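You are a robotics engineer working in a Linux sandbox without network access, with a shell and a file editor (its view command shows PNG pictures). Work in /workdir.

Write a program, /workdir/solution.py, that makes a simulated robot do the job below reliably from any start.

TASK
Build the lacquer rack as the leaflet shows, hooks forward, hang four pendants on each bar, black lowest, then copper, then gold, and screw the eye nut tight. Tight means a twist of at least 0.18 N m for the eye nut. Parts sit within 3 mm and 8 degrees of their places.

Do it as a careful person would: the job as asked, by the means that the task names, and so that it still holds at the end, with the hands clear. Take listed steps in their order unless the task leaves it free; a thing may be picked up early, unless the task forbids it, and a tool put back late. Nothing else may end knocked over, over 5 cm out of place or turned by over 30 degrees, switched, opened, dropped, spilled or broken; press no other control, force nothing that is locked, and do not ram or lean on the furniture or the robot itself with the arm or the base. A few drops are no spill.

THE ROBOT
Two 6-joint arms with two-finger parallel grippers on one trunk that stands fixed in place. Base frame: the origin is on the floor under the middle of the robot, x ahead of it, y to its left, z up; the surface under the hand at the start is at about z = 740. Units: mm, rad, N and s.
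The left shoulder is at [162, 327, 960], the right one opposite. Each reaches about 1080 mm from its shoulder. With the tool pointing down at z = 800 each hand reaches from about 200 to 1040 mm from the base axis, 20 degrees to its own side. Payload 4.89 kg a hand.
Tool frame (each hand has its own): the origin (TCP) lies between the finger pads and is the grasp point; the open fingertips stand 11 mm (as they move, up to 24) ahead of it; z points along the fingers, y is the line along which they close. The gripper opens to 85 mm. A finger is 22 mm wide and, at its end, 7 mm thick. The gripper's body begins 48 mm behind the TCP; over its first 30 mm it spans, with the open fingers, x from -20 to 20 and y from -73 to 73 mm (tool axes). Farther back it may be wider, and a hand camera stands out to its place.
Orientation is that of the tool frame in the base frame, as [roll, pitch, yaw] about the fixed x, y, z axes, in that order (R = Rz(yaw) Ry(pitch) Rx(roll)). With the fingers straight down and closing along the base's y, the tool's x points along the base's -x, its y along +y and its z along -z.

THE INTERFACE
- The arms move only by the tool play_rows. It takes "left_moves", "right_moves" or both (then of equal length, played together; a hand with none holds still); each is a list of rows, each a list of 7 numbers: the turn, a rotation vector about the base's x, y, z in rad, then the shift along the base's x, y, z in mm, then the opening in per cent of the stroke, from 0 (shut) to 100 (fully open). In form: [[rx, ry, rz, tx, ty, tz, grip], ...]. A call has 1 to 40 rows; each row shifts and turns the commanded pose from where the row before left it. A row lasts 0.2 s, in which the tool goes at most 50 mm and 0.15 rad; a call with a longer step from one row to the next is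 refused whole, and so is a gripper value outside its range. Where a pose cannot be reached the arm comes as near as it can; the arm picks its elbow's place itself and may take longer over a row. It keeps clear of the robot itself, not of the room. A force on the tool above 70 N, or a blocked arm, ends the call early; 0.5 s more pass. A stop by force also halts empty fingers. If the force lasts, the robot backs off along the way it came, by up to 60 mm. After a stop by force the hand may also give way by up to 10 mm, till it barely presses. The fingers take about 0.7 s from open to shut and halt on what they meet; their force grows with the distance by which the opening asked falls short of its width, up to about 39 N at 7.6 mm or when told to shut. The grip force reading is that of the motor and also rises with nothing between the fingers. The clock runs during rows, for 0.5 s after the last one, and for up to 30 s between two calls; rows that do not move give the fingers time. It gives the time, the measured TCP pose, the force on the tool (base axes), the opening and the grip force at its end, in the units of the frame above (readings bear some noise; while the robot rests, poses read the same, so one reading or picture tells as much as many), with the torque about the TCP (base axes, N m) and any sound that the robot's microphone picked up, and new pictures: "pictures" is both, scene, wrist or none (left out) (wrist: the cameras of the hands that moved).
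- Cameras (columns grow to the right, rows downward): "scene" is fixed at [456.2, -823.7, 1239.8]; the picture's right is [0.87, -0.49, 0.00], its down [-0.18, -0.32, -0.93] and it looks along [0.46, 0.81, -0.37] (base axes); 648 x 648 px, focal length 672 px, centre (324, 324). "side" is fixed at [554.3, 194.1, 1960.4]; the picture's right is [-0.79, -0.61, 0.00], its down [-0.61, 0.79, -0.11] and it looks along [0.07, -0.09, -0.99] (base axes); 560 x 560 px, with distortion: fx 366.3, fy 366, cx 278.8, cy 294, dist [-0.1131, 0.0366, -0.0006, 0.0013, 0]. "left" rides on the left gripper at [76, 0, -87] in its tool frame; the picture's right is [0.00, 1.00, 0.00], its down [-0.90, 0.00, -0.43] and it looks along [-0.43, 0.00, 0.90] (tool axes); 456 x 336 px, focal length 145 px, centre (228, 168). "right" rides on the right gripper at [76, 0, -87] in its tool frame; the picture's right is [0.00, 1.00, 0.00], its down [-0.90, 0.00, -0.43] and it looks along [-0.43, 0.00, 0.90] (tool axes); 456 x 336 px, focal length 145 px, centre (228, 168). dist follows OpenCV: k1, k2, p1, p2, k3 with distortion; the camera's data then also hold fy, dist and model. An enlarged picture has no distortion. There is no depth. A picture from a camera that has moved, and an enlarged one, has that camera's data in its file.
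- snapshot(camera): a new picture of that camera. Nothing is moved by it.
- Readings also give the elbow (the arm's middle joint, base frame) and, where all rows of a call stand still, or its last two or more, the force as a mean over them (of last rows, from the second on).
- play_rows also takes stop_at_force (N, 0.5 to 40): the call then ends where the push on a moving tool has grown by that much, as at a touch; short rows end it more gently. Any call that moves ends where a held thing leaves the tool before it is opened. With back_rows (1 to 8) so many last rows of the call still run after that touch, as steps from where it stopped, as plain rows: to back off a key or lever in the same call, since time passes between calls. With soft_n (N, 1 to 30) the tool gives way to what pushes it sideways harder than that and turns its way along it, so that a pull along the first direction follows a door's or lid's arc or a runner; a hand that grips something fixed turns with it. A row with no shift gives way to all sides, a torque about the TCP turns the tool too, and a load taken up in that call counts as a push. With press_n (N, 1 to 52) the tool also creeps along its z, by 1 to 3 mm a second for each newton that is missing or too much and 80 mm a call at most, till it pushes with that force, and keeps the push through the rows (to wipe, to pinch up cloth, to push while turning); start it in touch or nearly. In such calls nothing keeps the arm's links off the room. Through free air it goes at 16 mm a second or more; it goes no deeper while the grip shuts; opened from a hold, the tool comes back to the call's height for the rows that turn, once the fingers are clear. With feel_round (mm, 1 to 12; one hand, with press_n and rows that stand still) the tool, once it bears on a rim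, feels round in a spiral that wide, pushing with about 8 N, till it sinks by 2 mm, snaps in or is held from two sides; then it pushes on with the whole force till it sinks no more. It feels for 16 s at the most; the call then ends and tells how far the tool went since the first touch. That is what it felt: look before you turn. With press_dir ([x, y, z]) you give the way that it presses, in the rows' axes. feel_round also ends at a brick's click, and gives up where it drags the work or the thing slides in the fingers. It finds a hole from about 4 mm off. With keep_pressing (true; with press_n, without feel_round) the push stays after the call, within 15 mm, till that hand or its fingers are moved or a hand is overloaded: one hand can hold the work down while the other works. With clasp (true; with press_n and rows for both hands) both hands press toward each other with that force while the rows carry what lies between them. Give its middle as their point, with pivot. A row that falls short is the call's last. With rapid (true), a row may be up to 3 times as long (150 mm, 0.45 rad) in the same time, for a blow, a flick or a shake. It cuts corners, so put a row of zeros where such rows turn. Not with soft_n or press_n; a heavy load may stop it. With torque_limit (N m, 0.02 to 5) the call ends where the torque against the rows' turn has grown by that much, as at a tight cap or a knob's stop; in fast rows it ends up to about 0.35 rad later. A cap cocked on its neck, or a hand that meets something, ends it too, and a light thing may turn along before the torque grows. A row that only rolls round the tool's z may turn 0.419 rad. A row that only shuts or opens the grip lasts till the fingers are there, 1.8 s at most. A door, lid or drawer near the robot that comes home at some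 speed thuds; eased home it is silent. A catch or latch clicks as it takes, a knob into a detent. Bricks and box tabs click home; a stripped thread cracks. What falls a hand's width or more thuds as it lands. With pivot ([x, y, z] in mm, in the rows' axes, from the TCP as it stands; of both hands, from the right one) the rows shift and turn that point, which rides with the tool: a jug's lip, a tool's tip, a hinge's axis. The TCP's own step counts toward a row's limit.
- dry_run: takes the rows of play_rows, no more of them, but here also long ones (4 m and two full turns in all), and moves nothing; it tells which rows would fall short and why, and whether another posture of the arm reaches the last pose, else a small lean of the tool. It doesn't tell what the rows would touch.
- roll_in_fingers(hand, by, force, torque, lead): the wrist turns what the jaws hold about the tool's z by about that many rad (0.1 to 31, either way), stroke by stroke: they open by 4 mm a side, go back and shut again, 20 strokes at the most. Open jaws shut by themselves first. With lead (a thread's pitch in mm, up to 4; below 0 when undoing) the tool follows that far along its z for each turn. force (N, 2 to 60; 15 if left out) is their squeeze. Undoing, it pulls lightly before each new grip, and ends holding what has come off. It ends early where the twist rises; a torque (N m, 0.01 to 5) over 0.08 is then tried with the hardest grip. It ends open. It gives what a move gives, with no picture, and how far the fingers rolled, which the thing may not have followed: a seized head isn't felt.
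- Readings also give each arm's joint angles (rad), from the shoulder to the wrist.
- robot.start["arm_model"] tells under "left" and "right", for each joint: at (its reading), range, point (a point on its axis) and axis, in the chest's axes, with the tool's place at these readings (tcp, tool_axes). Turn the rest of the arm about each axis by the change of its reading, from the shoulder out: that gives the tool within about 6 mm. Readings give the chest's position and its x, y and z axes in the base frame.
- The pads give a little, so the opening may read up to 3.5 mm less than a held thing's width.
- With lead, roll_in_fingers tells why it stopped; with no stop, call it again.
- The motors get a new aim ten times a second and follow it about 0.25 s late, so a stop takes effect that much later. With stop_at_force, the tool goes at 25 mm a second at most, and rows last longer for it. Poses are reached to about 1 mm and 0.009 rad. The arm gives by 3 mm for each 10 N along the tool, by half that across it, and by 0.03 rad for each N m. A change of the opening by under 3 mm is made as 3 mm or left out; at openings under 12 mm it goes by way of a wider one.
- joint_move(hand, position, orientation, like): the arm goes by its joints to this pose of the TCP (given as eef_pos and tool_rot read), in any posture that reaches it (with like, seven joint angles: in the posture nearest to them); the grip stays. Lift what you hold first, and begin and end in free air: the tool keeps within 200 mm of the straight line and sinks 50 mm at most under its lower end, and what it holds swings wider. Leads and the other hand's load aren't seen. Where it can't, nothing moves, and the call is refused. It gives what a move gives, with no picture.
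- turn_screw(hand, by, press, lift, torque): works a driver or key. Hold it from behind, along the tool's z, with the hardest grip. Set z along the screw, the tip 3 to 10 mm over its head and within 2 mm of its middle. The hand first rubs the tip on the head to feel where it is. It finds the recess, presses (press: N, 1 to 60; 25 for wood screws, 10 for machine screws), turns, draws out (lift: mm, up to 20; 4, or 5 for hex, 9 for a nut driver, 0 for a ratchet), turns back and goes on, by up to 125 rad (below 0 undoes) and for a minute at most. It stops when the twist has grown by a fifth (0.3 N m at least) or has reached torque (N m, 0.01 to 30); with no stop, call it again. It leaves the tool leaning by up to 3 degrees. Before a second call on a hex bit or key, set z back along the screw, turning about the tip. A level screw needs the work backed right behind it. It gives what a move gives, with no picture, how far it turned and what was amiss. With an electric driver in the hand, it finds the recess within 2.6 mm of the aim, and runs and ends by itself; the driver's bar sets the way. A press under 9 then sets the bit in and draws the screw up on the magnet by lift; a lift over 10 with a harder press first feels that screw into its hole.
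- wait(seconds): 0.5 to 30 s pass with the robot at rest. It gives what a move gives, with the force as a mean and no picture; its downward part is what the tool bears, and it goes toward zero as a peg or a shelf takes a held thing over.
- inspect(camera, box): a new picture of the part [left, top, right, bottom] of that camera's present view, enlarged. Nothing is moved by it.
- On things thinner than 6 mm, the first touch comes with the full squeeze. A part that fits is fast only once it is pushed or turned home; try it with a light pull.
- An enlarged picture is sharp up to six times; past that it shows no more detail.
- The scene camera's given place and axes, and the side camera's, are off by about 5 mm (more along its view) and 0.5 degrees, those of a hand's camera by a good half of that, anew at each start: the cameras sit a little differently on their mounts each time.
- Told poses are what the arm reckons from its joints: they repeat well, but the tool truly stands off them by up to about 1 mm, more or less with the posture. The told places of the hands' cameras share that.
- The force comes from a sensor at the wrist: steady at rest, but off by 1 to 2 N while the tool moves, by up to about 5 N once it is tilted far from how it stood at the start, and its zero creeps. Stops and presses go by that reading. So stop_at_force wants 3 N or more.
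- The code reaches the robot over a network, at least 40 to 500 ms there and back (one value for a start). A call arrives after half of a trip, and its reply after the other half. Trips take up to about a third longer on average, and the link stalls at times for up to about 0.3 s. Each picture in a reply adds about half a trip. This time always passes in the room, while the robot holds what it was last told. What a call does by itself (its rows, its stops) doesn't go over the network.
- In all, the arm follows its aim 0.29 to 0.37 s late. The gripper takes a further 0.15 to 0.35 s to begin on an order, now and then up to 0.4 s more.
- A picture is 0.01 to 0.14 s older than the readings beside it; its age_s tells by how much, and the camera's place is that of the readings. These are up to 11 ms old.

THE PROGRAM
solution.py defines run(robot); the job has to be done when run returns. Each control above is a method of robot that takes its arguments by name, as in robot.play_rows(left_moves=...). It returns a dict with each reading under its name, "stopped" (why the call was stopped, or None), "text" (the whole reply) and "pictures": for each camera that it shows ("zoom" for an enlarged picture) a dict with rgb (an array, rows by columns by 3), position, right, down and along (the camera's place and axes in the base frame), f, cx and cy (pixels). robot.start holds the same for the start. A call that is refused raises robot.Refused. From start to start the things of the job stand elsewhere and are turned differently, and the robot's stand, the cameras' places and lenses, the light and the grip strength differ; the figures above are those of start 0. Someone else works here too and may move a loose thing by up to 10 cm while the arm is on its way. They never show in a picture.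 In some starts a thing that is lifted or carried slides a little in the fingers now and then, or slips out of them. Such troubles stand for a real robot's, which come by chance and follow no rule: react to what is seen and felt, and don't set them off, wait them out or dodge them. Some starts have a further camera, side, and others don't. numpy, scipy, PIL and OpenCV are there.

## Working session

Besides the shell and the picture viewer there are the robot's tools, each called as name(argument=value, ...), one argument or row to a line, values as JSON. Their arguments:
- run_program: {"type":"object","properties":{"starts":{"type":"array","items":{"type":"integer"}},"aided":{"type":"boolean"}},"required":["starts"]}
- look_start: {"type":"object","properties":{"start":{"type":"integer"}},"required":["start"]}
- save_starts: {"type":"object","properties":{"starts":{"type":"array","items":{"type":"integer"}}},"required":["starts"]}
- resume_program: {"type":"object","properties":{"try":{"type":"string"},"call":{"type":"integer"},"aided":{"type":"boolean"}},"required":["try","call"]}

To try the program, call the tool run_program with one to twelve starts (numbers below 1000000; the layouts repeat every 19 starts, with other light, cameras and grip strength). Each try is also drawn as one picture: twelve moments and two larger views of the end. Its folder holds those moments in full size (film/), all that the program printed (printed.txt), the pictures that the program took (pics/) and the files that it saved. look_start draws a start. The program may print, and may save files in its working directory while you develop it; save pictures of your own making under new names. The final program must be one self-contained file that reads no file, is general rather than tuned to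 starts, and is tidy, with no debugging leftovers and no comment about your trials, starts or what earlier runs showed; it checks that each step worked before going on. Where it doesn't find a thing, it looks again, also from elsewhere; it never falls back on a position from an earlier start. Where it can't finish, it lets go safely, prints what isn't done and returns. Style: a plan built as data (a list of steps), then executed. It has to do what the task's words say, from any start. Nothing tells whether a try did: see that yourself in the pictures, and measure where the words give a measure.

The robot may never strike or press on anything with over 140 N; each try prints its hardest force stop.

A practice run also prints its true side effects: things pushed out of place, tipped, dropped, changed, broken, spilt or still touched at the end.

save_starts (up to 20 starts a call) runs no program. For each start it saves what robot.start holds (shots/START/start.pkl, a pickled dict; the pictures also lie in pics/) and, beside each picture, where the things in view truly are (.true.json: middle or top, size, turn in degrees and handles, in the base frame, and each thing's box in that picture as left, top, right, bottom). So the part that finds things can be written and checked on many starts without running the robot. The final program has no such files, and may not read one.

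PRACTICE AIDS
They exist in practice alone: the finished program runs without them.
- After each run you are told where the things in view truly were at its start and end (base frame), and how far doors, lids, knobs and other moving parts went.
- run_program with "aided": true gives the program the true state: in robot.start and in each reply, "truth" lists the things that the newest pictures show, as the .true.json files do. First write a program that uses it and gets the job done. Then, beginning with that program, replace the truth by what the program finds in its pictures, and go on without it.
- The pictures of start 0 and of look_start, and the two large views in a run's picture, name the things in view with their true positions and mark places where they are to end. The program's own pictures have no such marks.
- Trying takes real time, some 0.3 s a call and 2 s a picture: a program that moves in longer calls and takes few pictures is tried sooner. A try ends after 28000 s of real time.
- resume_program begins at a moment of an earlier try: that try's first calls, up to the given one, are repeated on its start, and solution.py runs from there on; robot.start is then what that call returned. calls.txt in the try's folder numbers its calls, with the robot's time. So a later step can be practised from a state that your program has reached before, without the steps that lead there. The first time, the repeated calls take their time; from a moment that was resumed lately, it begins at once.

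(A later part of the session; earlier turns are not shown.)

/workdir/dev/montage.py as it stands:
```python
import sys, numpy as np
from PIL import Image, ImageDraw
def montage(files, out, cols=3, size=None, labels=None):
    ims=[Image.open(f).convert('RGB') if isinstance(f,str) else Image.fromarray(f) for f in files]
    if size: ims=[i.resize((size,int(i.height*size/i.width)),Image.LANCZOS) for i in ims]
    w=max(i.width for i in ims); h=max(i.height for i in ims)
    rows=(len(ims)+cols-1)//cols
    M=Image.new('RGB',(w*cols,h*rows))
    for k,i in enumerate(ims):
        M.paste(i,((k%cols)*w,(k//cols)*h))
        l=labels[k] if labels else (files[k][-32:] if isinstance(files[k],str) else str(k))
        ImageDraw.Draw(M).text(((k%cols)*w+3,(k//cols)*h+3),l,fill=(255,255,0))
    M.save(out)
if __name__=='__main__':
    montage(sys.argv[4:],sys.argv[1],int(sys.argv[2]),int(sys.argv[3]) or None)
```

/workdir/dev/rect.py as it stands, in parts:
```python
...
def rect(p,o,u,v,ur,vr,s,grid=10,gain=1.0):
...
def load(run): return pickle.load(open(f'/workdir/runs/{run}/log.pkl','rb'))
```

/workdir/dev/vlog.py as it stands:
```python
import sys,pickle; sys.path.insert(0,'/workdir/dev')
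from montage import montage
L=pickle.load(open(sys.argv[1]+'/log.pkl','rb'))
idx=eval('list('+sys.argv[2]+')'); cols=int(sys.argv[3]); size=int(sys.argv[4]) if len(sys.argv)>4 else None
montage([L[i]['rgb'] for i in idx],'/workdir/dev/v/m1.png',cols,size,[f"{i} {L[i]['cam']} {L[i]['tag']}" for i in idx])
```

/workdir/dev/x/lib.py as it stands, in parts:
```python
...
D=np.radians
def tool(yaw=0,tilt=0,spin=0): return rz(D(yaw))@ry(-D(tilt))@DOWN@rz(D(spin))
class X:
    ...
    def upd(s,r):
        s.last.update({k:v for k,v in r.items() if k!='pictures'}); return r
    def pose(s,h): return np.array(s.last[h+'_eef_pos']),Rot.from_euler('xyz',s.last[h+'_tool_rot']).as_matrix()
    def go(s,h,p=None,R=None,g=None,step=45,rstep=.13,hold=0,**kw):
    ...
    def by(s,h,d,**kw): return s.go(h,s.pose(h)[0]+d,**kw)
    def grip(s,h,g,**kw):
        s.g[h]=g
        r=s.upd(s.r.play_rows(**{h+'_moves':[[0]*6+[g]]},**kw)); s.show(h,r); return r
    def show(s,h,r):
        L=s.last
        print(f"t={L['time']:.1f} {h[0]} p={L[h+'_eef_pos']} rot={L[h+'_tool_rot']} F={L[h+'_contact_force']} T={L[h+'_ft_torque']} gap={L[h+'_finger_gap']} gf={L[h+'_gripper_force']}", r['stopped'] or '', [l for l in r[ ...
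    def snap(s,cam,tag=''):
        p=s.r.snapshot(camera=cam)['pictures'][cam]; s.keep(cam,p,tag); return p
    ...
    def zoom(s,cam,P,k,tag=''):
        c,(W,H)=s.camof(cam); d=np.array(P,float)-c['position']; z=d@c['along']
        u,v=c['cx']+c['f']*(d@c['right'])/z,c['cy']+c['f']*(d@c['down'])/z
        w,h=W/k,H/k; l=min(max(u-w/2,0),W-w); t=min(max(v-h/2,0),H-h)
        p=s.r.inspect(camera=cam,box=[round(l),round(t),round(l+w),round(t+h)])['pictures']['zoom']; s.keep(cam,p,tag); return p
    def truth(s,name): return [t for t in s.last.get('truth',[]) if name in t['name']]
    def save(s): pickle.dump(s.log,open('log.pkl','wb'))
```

View /workdir/dev/v/m1.png

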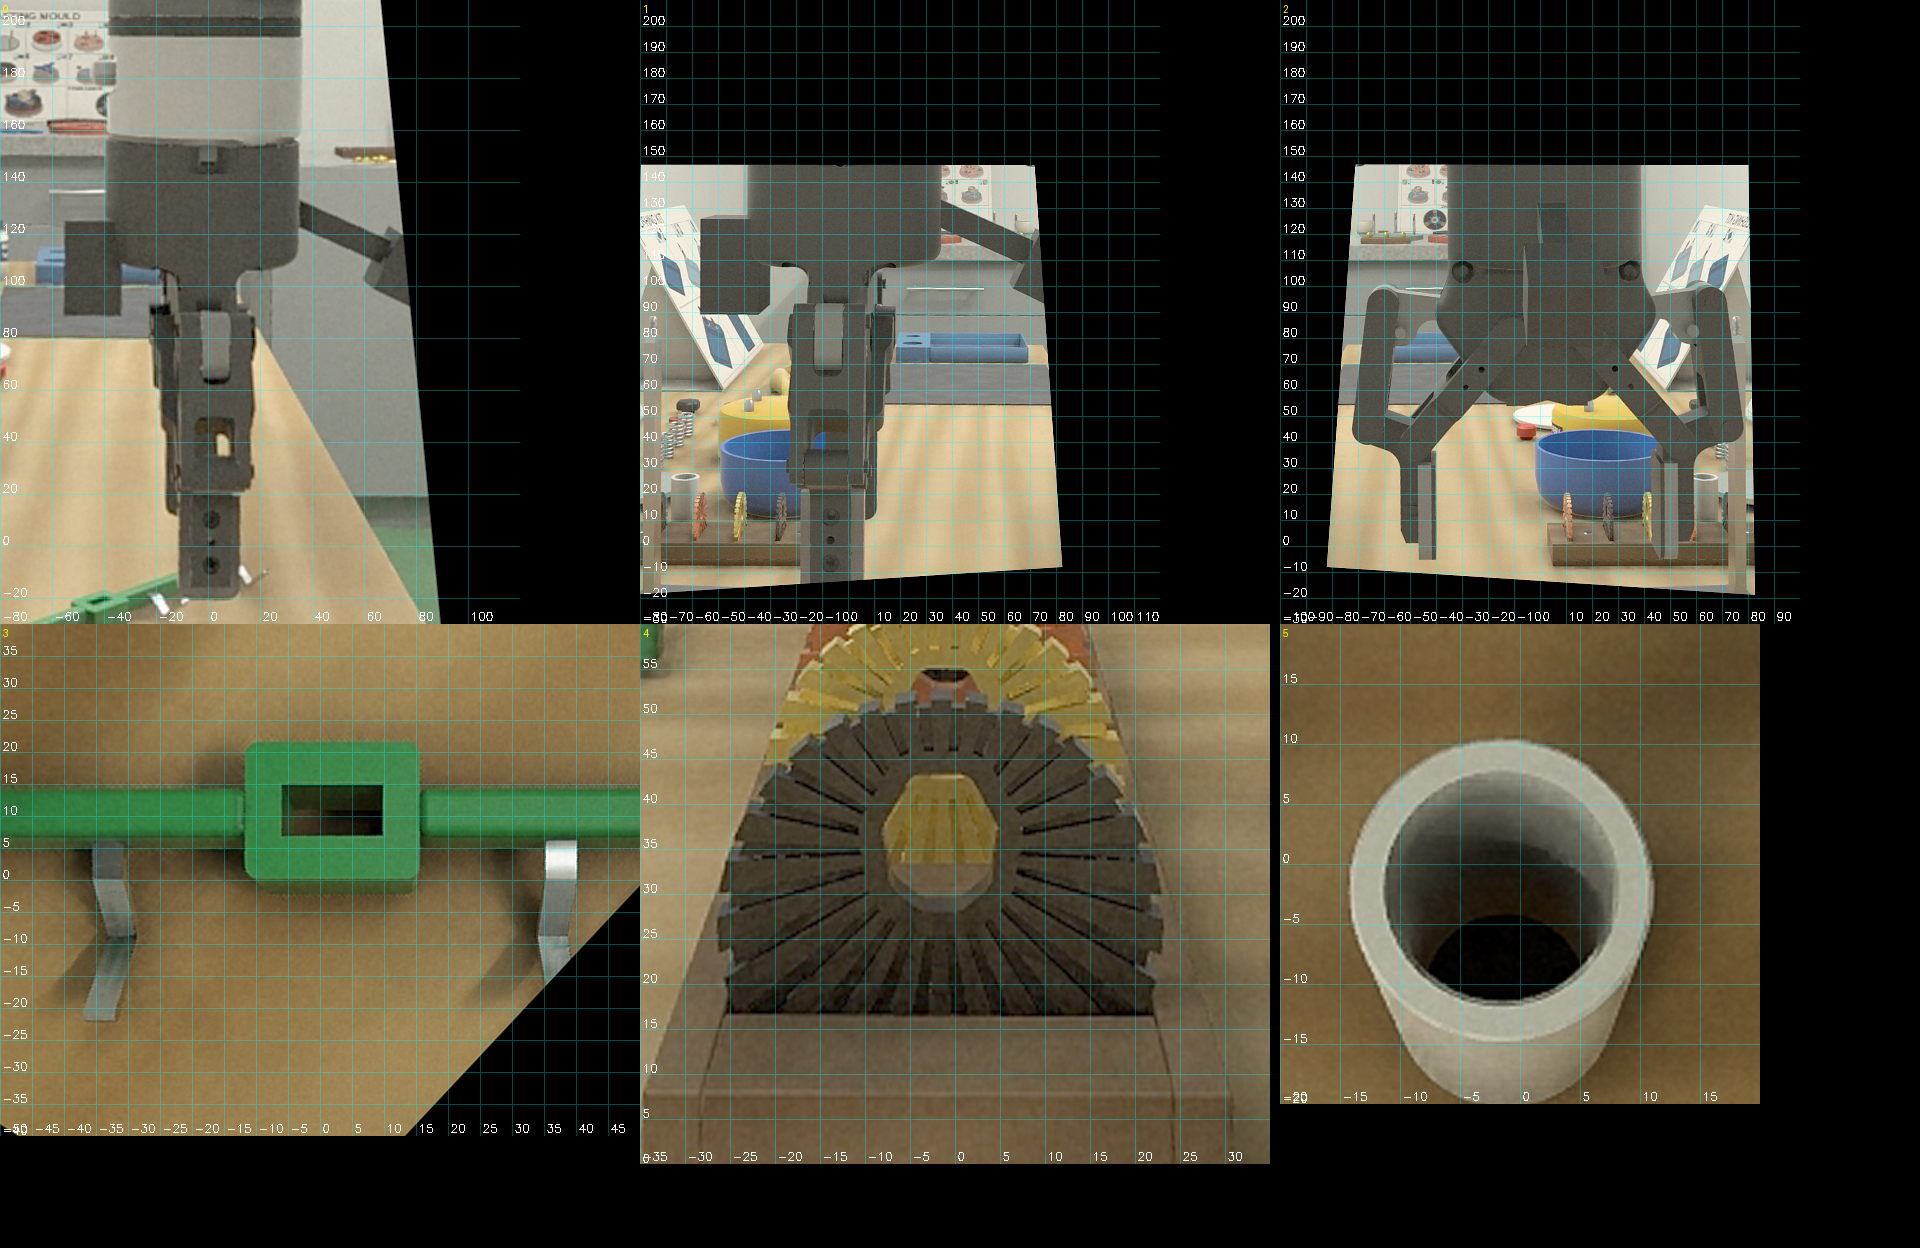

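```bash
cd /workdir; python3 - <<'E'
import sys; sys.path.insert(0,'dev')
from rect import *
L=load('004_start4'); o=[]
def up(i,k=2,g=2.0): return cv2.resize((255*(L[i]['rgb']/255.)**(1/g)).astype('u1'),None,fx=k,fy=k,interpolation=cv2.INTER_CUBIC)
o=[up(2),up(3)]
a=np.radians(-95); u=np.array([np.cos(a),np.sin(a),0]); v=np.array([-np.sin(a),np.cos(a),0])
o.append(rect(L[23],[784,26,754],u,v,(-110,110),(-80,80),4.1,10,1.5))
o.append(rect(L[22],np.array([784,26,0])+20*v,u,[0,0,1],(-20,20),(945,990),14,5,1.2))
montage(o,'dev/v/m1.png',2)
E
```

```text
(no output)
```

View /workdir/dev/v/m1.png

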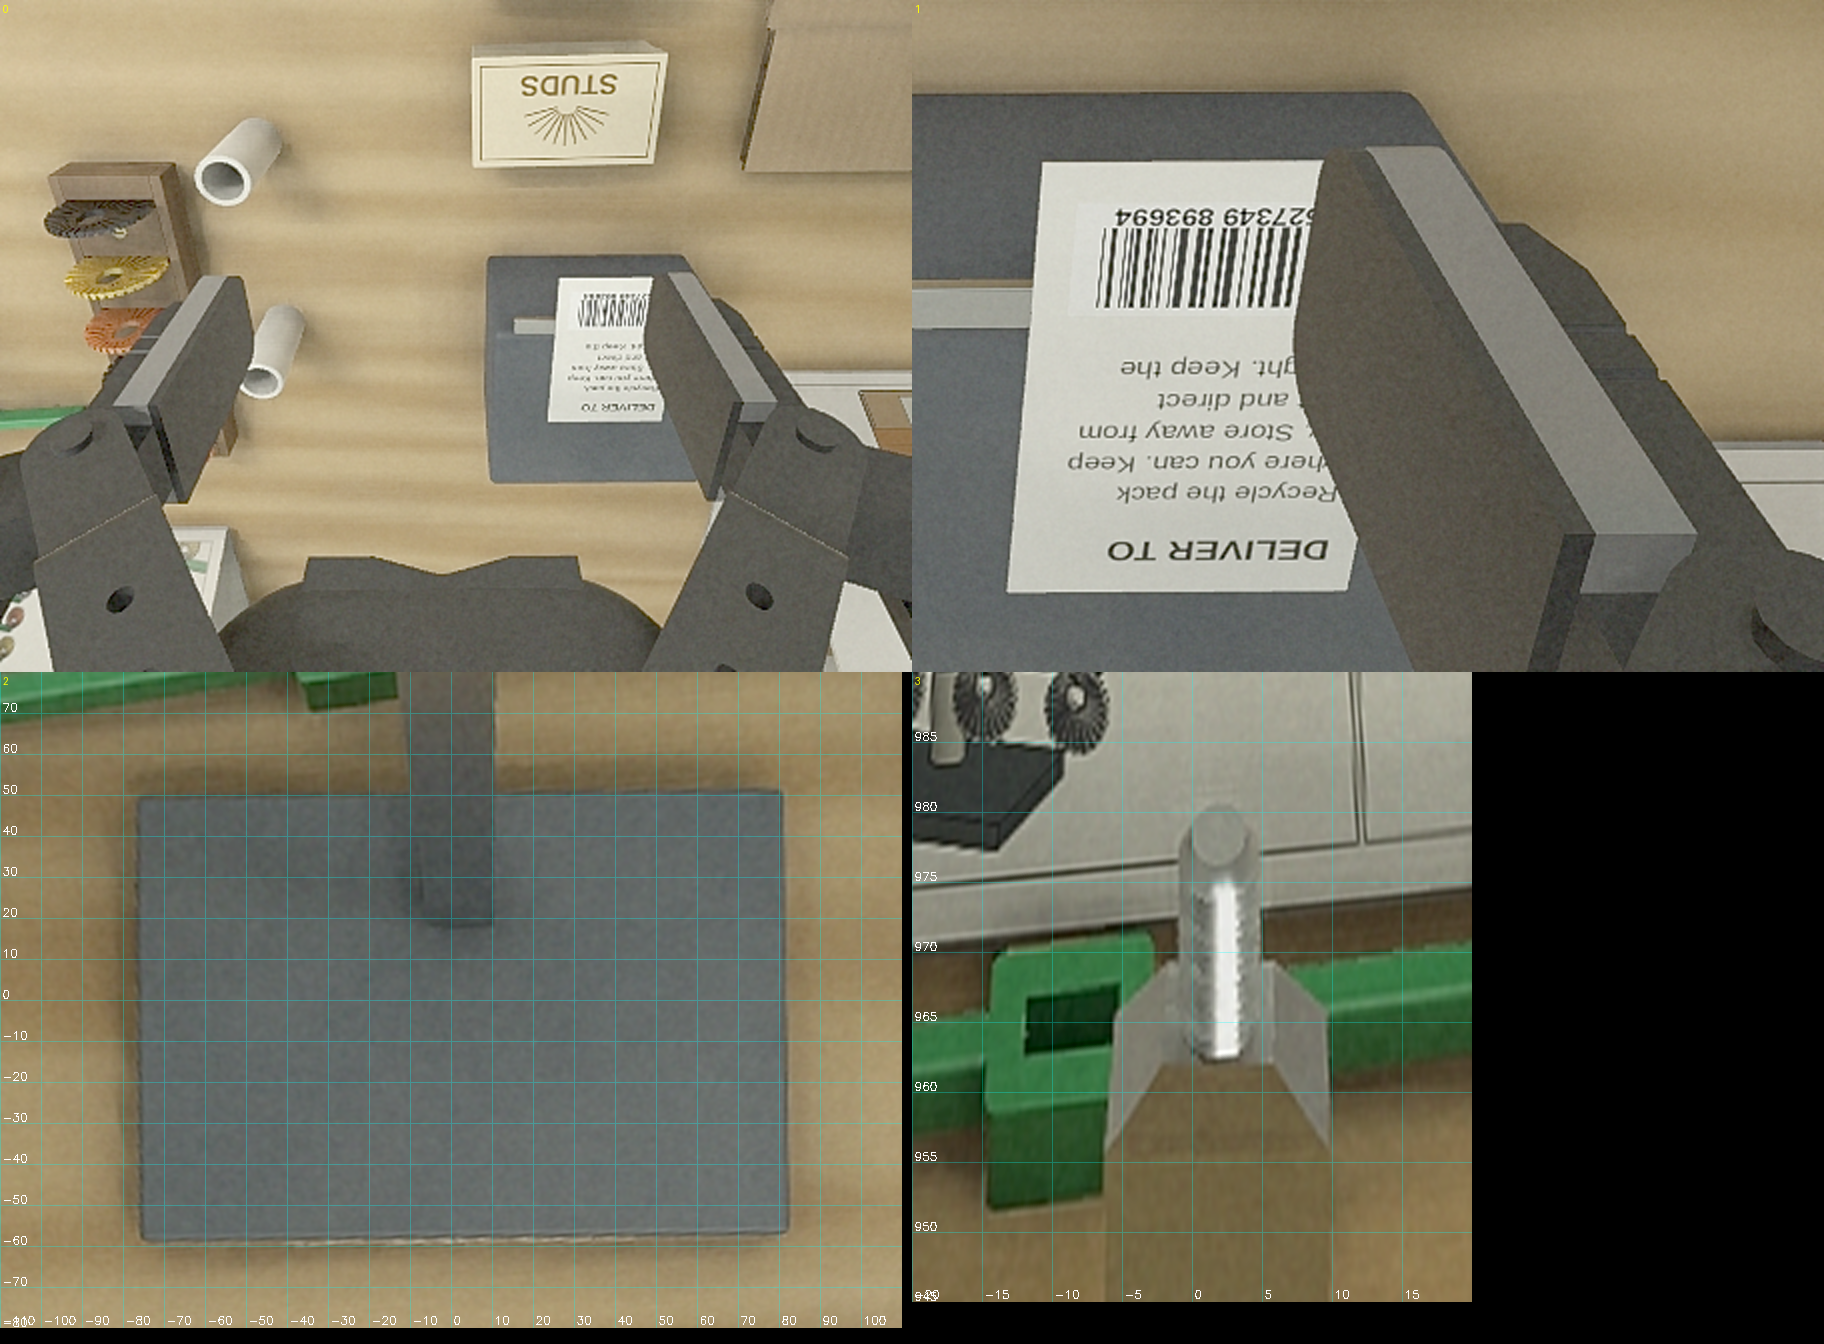

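```bash
cd /workdir
python3 - <<'E'
s=open('/workdir/dev/x/lib.py').read()
s=s.replace("if not l.startswith(('left_','right_','chest','time'))]","if not l.startswith(('left_','right_','chest','time','left j','right j'))]")
s+='''
def tip(g): return 10.7+np.sqrt(57.1**2-(g/2-4.9)**2)-43
def vv(yaw): return np.array([-np.sin(D(yaw)),np.cos(D(yaw)),0])
def fine(x,h,p,R,**kw):
    x.go(h,p,R,hold=1,**kw)
    return x.go(h,p,R,hold=1)
Z=np.array([0,0,1.])
'''
open('/workdir/dev/x/lib.py','w').write(s)
E
cat > dev/x/e2.py <<'E'
def run(robot):
    x=X(robot)
    try:
        h='right'
        x.go('left',[560,400,1030],tool())
        x.go(h,[480,-250,850],tool(),hold=1); x.zoom(h,[480,-250,860],2,'cal'); x.zoom(h,[480,-250,860],3,'cal')
        hub=np.array([563,74,740])+11.5*vv(-54)
        R=tool(-54+180)
        x.go(h,hub+[0,0,110],R,g=50); fine(x,h,hub+[0,0,40],R)
        x.by(h,[0,0,-25],stop_at_force=4); x.by(h,[0,0,4]); x.grip(h,0)
        z=x.pose(h)[0][2]
        x.by(h,[0,0,40],hold=3); x.go(h,[450,-230,z+40],tool(90)); x.by(h,[0,0,-35]); x.by(h,[0,0,-8],stop_at_force=4); x.grip(h,50); x.by(h,[0,0,100],pictures='scene')
        print(x.truth('bar'))
        x.go(h,[600,-100,1030],tool(90),g=50); fine(x,h,[780,30,1020],tool(90)); fine(x,h,[780,30,940],tool(90)); x.grip(h,0)
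        x.by(h,[0,0,10],step=5,hold=3); x.zoom('scene',[780,30,850],2.5,'foot lifted')
        x.go(h,[545,30,950],tool(90),step=25,hold=2); x.by(h,[0,0,-12],stop_at_force=15,hold=0); x.upd(robot.wait(seconds=.5)); x.show(h,dict(stopped=None,text=''))
        fine(x,h,[545,30,940],tool(90))
        x.grip(h,50); x.by(h,[0,0,90],pictures='scene'); print(x.truth('foot'))
        post=np.array([545,30,0.])
        # sleeve
        R=tool(0,40); G=np.array([699,-103,776.]); p=G-14*R[:,2]
        x.go(h,[600,-150,1030],tool(0,20)); x.go(h,p+[0,0,100],R,g=55); fine(x,h,p,R); x.zoom(h,G,2.5,'sleeve open'); x.grip(h,0); x.zoom(h,G,2.5,'sleeve held')
        x.by(h,[0,0,270]); top=post+[0,0,978+36+5]-14*R[:,2]; x.go(h,top+[0,0,20]); fine(x,h,top,R); x.zoom(h,post+[0,0,985],2.5,'over'); x.zoom('scene',post+[0,0,985],4,'over')
        x.by(h,[0,0,-30],stop_at_force=6); x.by(h,[0,0,-210],stop_at_force=6); x.zoom('scene',post+[0,0,810],3,'down')
        x.grip(h,55); x.by(h,-60*R[:,2]); x.by(h,[-20,-60,80],pictures='scene'); print(x.truth('sleeve'))
        # bar
        b=min(x.truth('bar'),key=lambda t:t['centre'][0]); hub=np.array(b['centre'])+11.5*vv(b['yaw']); hub[2]=740
        R=tool(b['yaw']+180,40); off=np.array([0,0,14.5])-18*R[:,2]
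        x.go(h,hub+off+[0,0,120],R,g=45); fine(x,h,hub+off+[0,0,5],R); x.by(h,[0,0,-12],stop_at_force=4); x.by(h,[0,0,3.5]); x.zoom(h,hub+[0,0,8],3,'hub open'); x.grip(h,0); x.zoom(h,hub+[0,0,8],3,'hub held')
        off=x.pose(h)[0]-hub; print('off',off)
        x.by(h,[0,0,270]); R=tool(90,40); x.go(h,post+[0,0,1000]+off,R); fine(x,h,post+[0,0,982]+off,R); x.zoom(h,post+[0,0,985],3,'over'); x.zoom('scene',post+[0,0,985],5,'over')
        x.by(h,[0,0,-40],stop_at_force=8); x.zoom('scene',post+[0,0,955],5,'in'); x.by(h,[0,0,-150],stop_at_force=8); x.zoom('scene',post+[0,0,830],3,'down')
        x.grip(h,45); x.by(h,-60*R[:,2]); x.by(h,[0,-60,80],pictures='scene'); print(x.truth('bar'))
        x.go(h,[480,-150,900],tool(90,40)); x.go(h,[525,-130,835],tool(90,45)); x.zoom(h,[525,-80,815],4,'hook side')
        x.go(h,[440,-130,900],tool(0,30));x.go(h,[480,-5,830],tool(0,40)); x.zoom(h,[525,-5,815],3,'hook front'); x.snap(h,'front')
        x.go(h,[440,-130,950],tool(0,30))
    finally: x.save()
E
cat dev/x/lib.py dev/x/e2.py > solution.py
```

```text
(no output)
```

run_program(
  starts=[5],
  aided=true,
)

```text
start 5: the program ran to its end; ended at 151 s after 79 calls; force stops 0; side effects: none; picture: runs/005_start5/film.png
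truly, at the start (base frame, mm): rack foot middle [755.0, 30.0, 859.0], turned -90.0 degrees; spacer sleeve middle [760.0, 154.0, 767.0], turned -113.0 degrees; hook bar middle [563.0, 74.0, 748.0], turned -54.0 degrees; black fan pendant middle [655.0, 235.0, 770.0], turned -90.0 degrees; black fan pendant middle [691.0, -175.0, 770.0], turned -90.0 degrees; black fan pendant middle [763.0, 235.0, 770.0], turned -90.0 degrees; black fan pendant middle [799.0, -175.0, 770.0], turned -90.0 degrees; spacer sleeve middle [794.0, 331.0, 767.0], turned -136.0 degrees; hook bar middle [861.0, 30.0, 748.0], turned -90.0 degrees; copper fan pendant middle [655.0, -175.0, 770.0], turned -90.0 degrees; copper fan pendant middle [727.0, 235.0, 770.0], turned -90.0 degrees; copper fan pendant middle [763.0, -175.0, 770.0], turned -90.0 degrees; copper fan pendant middle [835.0, 235.0, 770.0], turned -90.0 degrees; spacer sleeve middle [699.0, -103.0, 767.0], turned 139.0 degrees; hook bar middle [924.0, 30.0, 748.0], turned -90.0 degrees; gold fan pendant middle [691.0, 235.0, 770.0], turned -90.0 degrees
truly, at the end (base frame, mm): rack foot middle [521.0, 29.0, 859.0], turned -90.0 degrees; spacer sleeve middle [760.0, 154.0, 767.0], turned -113.0 degrees; hook bar middle [534.0, 29.0, 818.0], turned -90.0 degrees; black fan pendant middle [655.0, 235.0, 770.0], turned -90.0 degrees; black fan pendant middle [691.0, -175.0, 770.0], turned -90.0 degrees; black fan pendant middle [763.0, 235.0, 770.0], turned -90.0 degrees; black fan pendant middle [799.0, -175.0, 770.0], turned -90.0 degrees; spacer sleeve middle [794.0, 331.0, 767.0], turned -136.0 degrees; hook bar middle [861.0, 30.0, 748.0], turned -90.0 degrees; copper fan pendant middle [655.0, -175.0, 770.0], turned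 -90.0 degrees; copper fan pendant middle [727.0, 235.0, 770.0], turned -90.0 degrees; copper fan pendant middle [763.0, -175.0, 770.0], turned -90.0 degrees; copper fan pendant middle [835.0, 235.0, 770.0], turned -90.0 degrees; spacer sleeve middle [546.0, 28.0, 783.0], turned 125.0 degrees; hook bar middle [924.0, 30.0, 748.0], turned -90.0 degrees; gold fan pendant middle [691.0, 235.0, 770.0], turned -90.0 degrees
] T=[0.38, -0.04, 0.02] gap=21.8 gf=41.8  
off [  0.  -12.   27.6]
t=112.4 r p=[448.9, -242.4, 1037.7] rot=[-3.14, 0.7, -1.567] F=[0.2, -0.7, -4.5] T=[0.36, 0.01, 0.0] gap=21.8 gf=41.9  
t=115.2 r p=[544.7, 17.6, 1028.0] rot=[-3.142, 0.695, -1.573] F=[0.1, -1.1, -3.5] T=[0.31, -0.02, 0.01] gap=21.8 gf=41.9  
t=116.8 r p=[544.9, 17.9, 1009.4] rot=[-3.14, 0.697, -1.573] F=[0.1, -2.0, -3.1] T=[0.37, -0.01, 0.03] gap=21.8 gf=41.9  
t=118.4 r p=[544.9, 17.9, 1009.5] rot=[-3.142, 0.697, -1.573] F=[0.0, -2.2, -3.1] T=[0.38, -0.01, 0.05] gap=21.8 gf=41.9  
t=122.3 r p=[545.8, 17.0, 984.8] rot=[-3.14, 0.693, -1.573] F=[1.4, -3.5, -4.6] T=[0.29, -0.05, 0.03] gap=21.8 gf=41.5 stopped in row 1 (right hand): the force on the tool changed by as much as was asked; the commanded pose now lies on the row's line, as far along as the tool got ["stopped in row 1 (right hand): the force on the tool changed by as much as was asked; the commanded pose now lies on the row's line, as far along as the tool got"]
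t=130.3 r p=[545.8, 17.1, 837.7] rot=[3.142, 0.7, -1.569] F=[0.6, -4.0, 0.3] T=[0.42, -0.05, -0.04] gap=21.8 gf=41.6  
t=133.3 r p=[545.8, 17.1, 837.8] rot=[-3.142, 0.7, -1.567] F=[-0.3, -1.8, -2.2] T=[0.42, -0.05, 0.0] gap=38.2 gf=0.1  
t=134.9 r p=[545.3, -20.6, 882.3] rot=[-3.141, 0.702, -1.567] F=[0.8, -1.2, -3.0] T=[0.41, 0.06, 0.08] gap=38.2 gf=0.1  
t=136.7 r p=[545.2, -80.5, 962.0] rot=[3.141, 0.702, -1.569] F=[0.2, -1.9, -2.5] T=[0.44, 0.01, 0.03] gap=38.2 gf=0.0  
[{'name': 'hook bar', 'centre': [534.0, 29.0, 818.0], 'size': [245.0, 45.0, 16.0], 'yaw': -90.0, 'tilt': 0, 'foot_top_z': [810.0, 826.0]}, {'name': 'hook bar', 'centre': [861.0, 30.0, 748.0], 'size': [245.0, 45.0, 16.0], 'yaw': -90.0, 'tilt': 0, 'foot_top_z': [740.0, 756.0]}, {'name': 'hook bar', 'centre': [924.0, 30.0, 748.0], 'size': [245.0, 45.0, 16.0], 'yaw': -90.0, 'tilt': 0, 'foot_top_z': [740.0, 756.0]}]
t=138.8 r p=[480.7, -150.1, 900.6] rot=[-3.14, 0.703, -1.568] F=[0.5, -1.8, -1.2] T=[0.32, 0.06, 0.05] gap=38.2 gf=0.1  
t=140.5 r p=[524.7, -129.9, 834.4] rot=[3.14, 0.778, -1.573] F=[0.8, -1.5, -1.1] T=[0.3, 0.07, 0.1] gap=38.2 gf=0.2  
t=145.0 r p=[440.2, -130.2, 900.5] rot=[-3.14, 0.525, 3.142] F=[-0.3, -0.8, -1.2] T=[0.11, -0.13, 0.06] gap=38.2 gf=0.0  
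t=147.3 r p=[479.8, -4.6, 828.9] rot=[3.138, 0.698, 3.137] F=[-0.7, -0.8, -0.7] T=[0.09, -0.16, 0.08] gap=38.2 gf=0.0  
t=150.8 r p=[440.2, -130.7, 950.1] rot=[3.142, 0.524, -3.136] F=[-0.5, -0.7, -1.2] T=[0.08, -0.12, 0.04] gap=38.2 gf=0.1
```

```bash
cd /workdir; d=$(ls -d runs/* | tail -1); cut -c1-260 $d/printed.txt | sed 's/, /,/g' | head -60; python3 dev/vlog.py $d "range(len(L))" 4 456
```

```text
t=1.6 l p=[559.8,400.3,1029.6] rot=[-3.138,0.004,3.142] F=[0.7,0.4,0.2] T=[-0.04,0.09,0.0] gap=85.0 gf=0.1  
t=4.3 r p=[480.1,-250.5,850.2] rot=[3.141,0.0,-3.141] F=[-0.5,-0.2,0.1] T=[0.06,-0.08,-0.01] gap=85.0 gf=0.1  
t=10.4 r p=[572.1,81.1,850.1] rot=[3.139,0.0,-0.948] F=[-0.2,-0.5,-0.8] T=[0.11,-0.08,-0.04] gap=43.3 gf=0.0  
t=12.2 r p=[572.4,81.2,779.8] rot=[-3.138,0.002,-0.941] F=[0.1,-0.3,0.2] T=[0.07,0.02,-0.01] gap=43.3 gf=0.1  
t=13.7 r p=[572.3,81.2,779.9] rot=[-3.138,0.002,-0.941] F=[0.5,-0.3,0.1] T=[0.06,0.07,-0.02] gap=43.3 gf=0.0  
t=16.1 r p=[571.7,80.7,762.1] rot=[-3.14,0.002,-0.941] F=[-0.9,-0.6,0.9] T=[0.07,-0.1,-0.01] gap=43.3 gf=0.6 stopped in row 1 (right hand): the force on the tool changed by as much as was asked; the commanded pose now lies on the row's line,as far alo
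t=17.5 r p=[571.9,80.3,766.2] rot=[-3.138,0.002,-0.941] F=[0.1,-0.3,-0.4] T=[0.05,0.02,-0.03] gap=43.3 gf=0.0  
t=20.4 r p=[571.9,80.3,766.4] rot=[-3.138,0.002,-0.941] F=[0.3,-0.2,-0.3] T=[0.05,0.07,-0.03] gap=21.8 gf=41.7  
t=22.4 r p=[572.2,80.7,806.3] rot=[-3.138,0.002,-0.941] F=[0.2,-0.4,-1.0] T=[0.06,0.01,-0.03] gap=21.8 gf=41.6  
t=25.2 r p=[449.7,-230.1,805.9] rot=[3.14,-0.003,-1.567] F=[0.2,-1.0,-1.7] T=[0.16,0.04,-0.03] gap=21.8 gf=42.1  
t=26.6 r p=[449.3,-230.4,771.3] rot=[3.14,-0.003,-1.567] F=[0.4,-0.4,-1.1] T=[0.09,0.07,0.0] gap=21.8 gf=41.8  
t=28.2 r p=[449.5,-230.4,768.7] rot=[3.14,-0.003,-1.567] F=[0.3,-0.5,-0.6] T=[0.13,0.04,0.0] gap=21.8 gf=42.3 stopped in row 1 (right hand): the force on the tool changed by as much as was asked; the commanded pose now lies on the row's line,as far al
t=30.1 r p=[449.5,-230.4,768.7] rot=[3.14,-0.003,-1.567] F=[0.2,-0.4,-0.2] T=[0.07,0.05,-0.01] gap=42.5 gf=0.0  
t=31.9 r p=[449.8,-230.0,868.5] rot=[-3.142,-0.003,-1.567] F=[-0.2,-0.5,-0.6] T=[0.09,-0.01,-0.03] gap=42.5 gf=0.1  
[{'name': 'hook bar','centre': [438.0,-231.0,748.0],'size': [245.0,45.0,16.0],'yaw': -90.0,'tilt': 0,'foot_top_z': [740.0,756.0]},{'name': 'hook bar','centre': [861.0,30.0,748.0],'size': [245.0,45.0,16.0],'yaw': -90.0,'tilt': 0,'foot_top_z'
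t=34.5 r p=[599.2,-99.9,1029.8] rot=[3.135,-0.002,-1.576] F=[0.0,-1.3,-0.2] T=[0.16,-0.01,-0.02] gap=42.5 gf=0.1  
t=36.9 r p=[780.2,30.1,1019.4] rot=[3.141,0.002,-1.571] F=[-0.1,-1.0,-0.1] T=[0.15,-0.02,-0.01] gap=42.5 gf=0.0  
t=38.5 r p=[780.6,30.2,1020.5] rot=[-3.14,0.002,-1.571] F=[0.2,-1.0,-0.2] T=[0.15,0.04,-0.01] gap=42.5 gf=0.1  
t=40.2 r p=[779.7,29.5,940.7] rot=[3.141,0.002,-1.571] F=[0.0,-0.7,0.2] T=[0.12,0.04,0.03] gap=42.5 gf=0.1  
t=41.8 r p=[780.1,31.1,939.7] rot=[-3.134,-0.005,-1.571] F=[0.1,-1.2,-0.5] T=[0.17,0.03,0.0] gap=42.5 gf=0.1  
t=44.0 r p=[780.0,31.0,939.7] rot=[-3.136,-0.005,-1.571] F=[-0.9,-1.0,-0.5] T=[0.21,0.0,0.02] gap=8.2 gf=41.8  
t=46.2 r p=[781.1,30.8,942.8] rot=[-3.124,-0.005,-1.571] F=[-0.2,-0.5,-21.0] T=[0.1,-0.4,-0.01] gap=8.2 gf=41.9  
t=50.5 r p=[543.6,29.4,956.6] rot=[3.133,0.002,-1.567] F=[-0.4,-0.3,-20.9] T=[0.09,-0.3,-0.04] gap=8.2 gf=41.4  
t=52.3 r p=[544.4,29.9,944.4] rot=[3.128,0.0,-1.568] F=[0.8,-1.0,-20.6] T=[0.17,-0.32,0.0] gap=8.2 gf=41.6  
t=53.8 r p=[544.2,30.0,944.5] rot=[3.128,0.0,-1.568] F=[0.9,-1.1,-20.6] T=[0.19,-0.38,0.0] gap=8.2 gf=41.7  ['']
t=55.3 r p=[545.4,29.4,940.1] rot=[3.135,-0.002,-1.568] F=[0.5,-0.6,-18.0] T=[-0.1,-0.26,0.02] gap=8.2 gf=41.6  
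t=57.0 r p=[545.0,29.9,940.4] rot=[3.138,0.0,-1.572] F=[-0.2,-1.4,-19.1] T=[-0.08,-0.32,0.11] gap=8.2 gf=41.7  
t=59.0 r p=[544.4,30.2,940.1] rot=[-3.138,0.005,-1.573] F=[0.0,-0.3,0.3] T=[0.07,0.0,-0.01] gap=42.9 gf=0.0  
t=60.5 r p=[544.5,30.0,1030.0] rot=[-3.137,0.007,-1.573] F=[0.4,-0.3,-1.0] T=[0.07,0.03,-0.03] gap=42.9 gf=0.1  
[{'name': 'rack foot','centre': [521.0,29.0,859.0],'size': [160.0,110.0,238.0],'yaw': -90.0,'tilt': 0,'foot_top_z': [740.0,978.0]}]
t=64.6 r p=[600.0,-149.7,1030.0] rot=[-3.142,0.347,3.14] F=[-0.4,-0.1,-0.5] T=[-0.01,-0.09,-0.03] gap=42.9 gf=0.1  
t=66.6 r p=[690.1,-102.7,887.2] rot=[3.141,0.698,3.138] F=[-1.3,-0.6,-0.7] T=[0.07,-0.21,0.08] gap=46.8 gf=0.1  
t=68.6 r p=[690.4,-102.8,786.3] rot=[3.14,0.696,-3.137] F=[-0.5,0.3,-0.8] T=[-0.04,-0.13,0.0] gap=46.8 gf=0.1  
t=70.1 r p=[689.7,-103.2,786.4] rot=[3.14,0.696,3.138] F=[0.0,0.1,-0.6] T=[0.01,-0.05,0.03] gap=46.8 gf=0.1  
t=73.6 r p=[689.7,-103.2,786.4] rot=[3.14,0.696,3.138] F=[-0.1,0.1,-0.2] T=[0.0,-0.05,0.03] gap=25.4 gf=42.0  
t=76.9 r p=[689.7,-103.5,1056.9] rot=[3.14,0.696,3.138] F=[-0.6,-0.8,-1.5] T=[0.07,-0.2,0.08] gap=25.4 gf=41.7  
t=79.1 r p=[537.0,30.5,1049.5] rot=[-3.142,0.696,3.138] F=[-0.9,0.3,-1.2] T=[-0.04,-0.19,-0.03] gap=25.4 gf=41.9  
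t=80.7 r p=[535.5,29.5,1029.8] rot=[-3.134,0.702,-3.14] F=[-0.8,-1.0,-0.7] T=[0.1,-0.14,0.11] gap=25.4 gf=41.9  
t=82.3 r p=[536.4,30.0,1030.1] rot=[3.14,0.696,-3.138] F=[-0.8,-0.5,-1.2] T=[0.05,-0.18,0.04] gap=25.4 gf=41.5  
t=86.3 r p=[536.0,29.8,1005.9] rot=[-3.138,0.698,-3.136] F=[0.0,-0.5,-0.9] T=[-0.03,-0.09,0.0] gap=25.4 gf=41.8 stopped in row 1 (right hand): the force on the tool changed by as much as was asked; the commanded pose now lies on the row's line,as far 
t=89.5 r p=[536.1,29.4,963.7] rot=[3.142,0.696,-3.14] F=[0.2,-0.3,-1.5] T=[-0.02,-0.14,-0.02] gap=25.4 gf=41.4 stopped in row 2 (right hand): the force on the tool changed by as much as was asked; the commanded pose now lies on the row's line,as far a
t=92.2 r p=[535.4,30.5,963.8] rot=[3.14,0.696,-3.14] F=[-1.4,-0.2,-1.4] T=[0.05,-0.29,0.03] gap=47.2 gf=0.0  
t=93.8 r p=[497.7,30.3,1009.5] rot=[3.14,0.696,-3.14] F=[-0.6,-0.1,-0.8] T=[0.03,-0.13,0.0] gap=47.2 gf=0.1  
t=95.6 r p=[477.5,-29.8,1089.6] rot=[3.14,0.696,-3.14] F=[-0.5,0.3,-0.6] T=[-0.03,-0.11,-0.03] gap=47.2 gf=0.0  
[{'name': 'spacer sleeve','centre': [760.0,154.0,767.0],'size': [26.0,26.0,54.0],'yaw': -113.0,'tilt': 0,'foot_top_z': [740.0,794.0]},{'name': 'spacer sleeve','centre': [794.0,331.0,767.0],'size': [26.0,26.0,54.0],'yaw': -136.0,'tilt': 0,'f
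t=99.7 r p=[448.9,-242.4,888.6] rot=[3.141,0.707,-1.573] F=[0.6,-1.5,-1.8] T=[0.35,0.04,0.06] gap=38.2 gf=0.1  
t=101.7 r p=[449.6,-242.8,773.9] rot=[3.138,0.689,-1.571] F=[-0.2,-1.0,-1.2] T=[0.23,-0.04,0.01] gap=38.2 gf=0.1  
t=103.2 r p=[449.4,-242.9,772.9] rot=[3.141,0.702,-1.569] F=[0.3,-1.5,-1.1] T=[0.28,0.01,0.04] gap=38.2 gf=0.0  
t=105.1 r p=[449.6,-242.9,764.5] rot=[3.141,0.702,-1.569] F=[0.8,-1.8,-1.6] T=[0.4,0.06,0.11] gap=38.2 gf=0.0 stopped in row 1 (right hand): the force on the tool changed by as much as was asked; the commanded pose now lies on the row's line,as far al
t=106.5 r p=[449.4,-243.0,767.6] rot=[-3.142,0.7,-1.569] F=[0.0,-1.2,-2.0] T=[0.33,-0.02,0.03] gap=38.2 gf=0.0  
t=109.2 r p=[449.5,-243.0,767.6] rot=[-3.142,0.7,-1.569] F=[0.1,-1.6,-2.3] T=[0.38,-0.04,0.02] gap=21.8 gf=41.8  
off [  0.  -12.   27.6]
t=112.4 r p=[448.9,-242.4,1037.7] rot=[-3.14,0.7,-1.567] F=[0.2,-0.7,-4.5] T=[0.36,0.01,0.0] gap=21.8 gf=41.9  
t=115.2 r p=[544.7,17.6,1028.0] rot=[-3.142,0.695,-1.573] F=[0.1,-1.1,-3.5] T=[0.31,-0.02,0.01] gap=21.8 gf=41.9  
t=116.8 r p=[544.9,17.9,1009.4] rot=[-3.14,0.697,-1.573] F=[0.1,-2.0,-3.1] T=[0.37,-0.01,0.03] gap=21.8 gf=41.9  
t=118.4 r p=[544.9,17.9,1009.5] rot=[-3.142,0.697,-1.573] F=[0.0,-2.2,-3.1] T=[0.38,-0.01,0.05] gap=21.8 gf=41.9  
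t=122.3 r p=[545.8,17.0,984.8] rot=[-3.14,0.693,-1.573] F=[1.4,-3.5,-4.6] T=[0.29,-0.05,0.03] gap=21.8 gf=41.5 stopped in row 1 (right hand): the force on the tool changed by as much as was asked; the commanded pose now lies on the row's line,as far a
t=130.3 r p=[545.8,17.1,837.7] rot=[3.142,0.7,-1.569] F=[0.6,-4.0,0.3] T=[0.42,-0.05,-0.04] gap=21.8 gf=41.6  
t=133.3 r p=[545.8,17.1,837.8] rot=[-3.142,0.7,-1.567] F=[-0.3,-1.8,-2.2] T=[0.42,-0.05,0.0] gap=38.2 gf=0.1  
t=134.9 r p=[545.3,-20.6,882.3] rot=[-3.141,0.702,-1.567] F=[0.8,-1.2,-3.0] T=[0.41,0.06,0.08] gap=38.2 gf=0.1  
```

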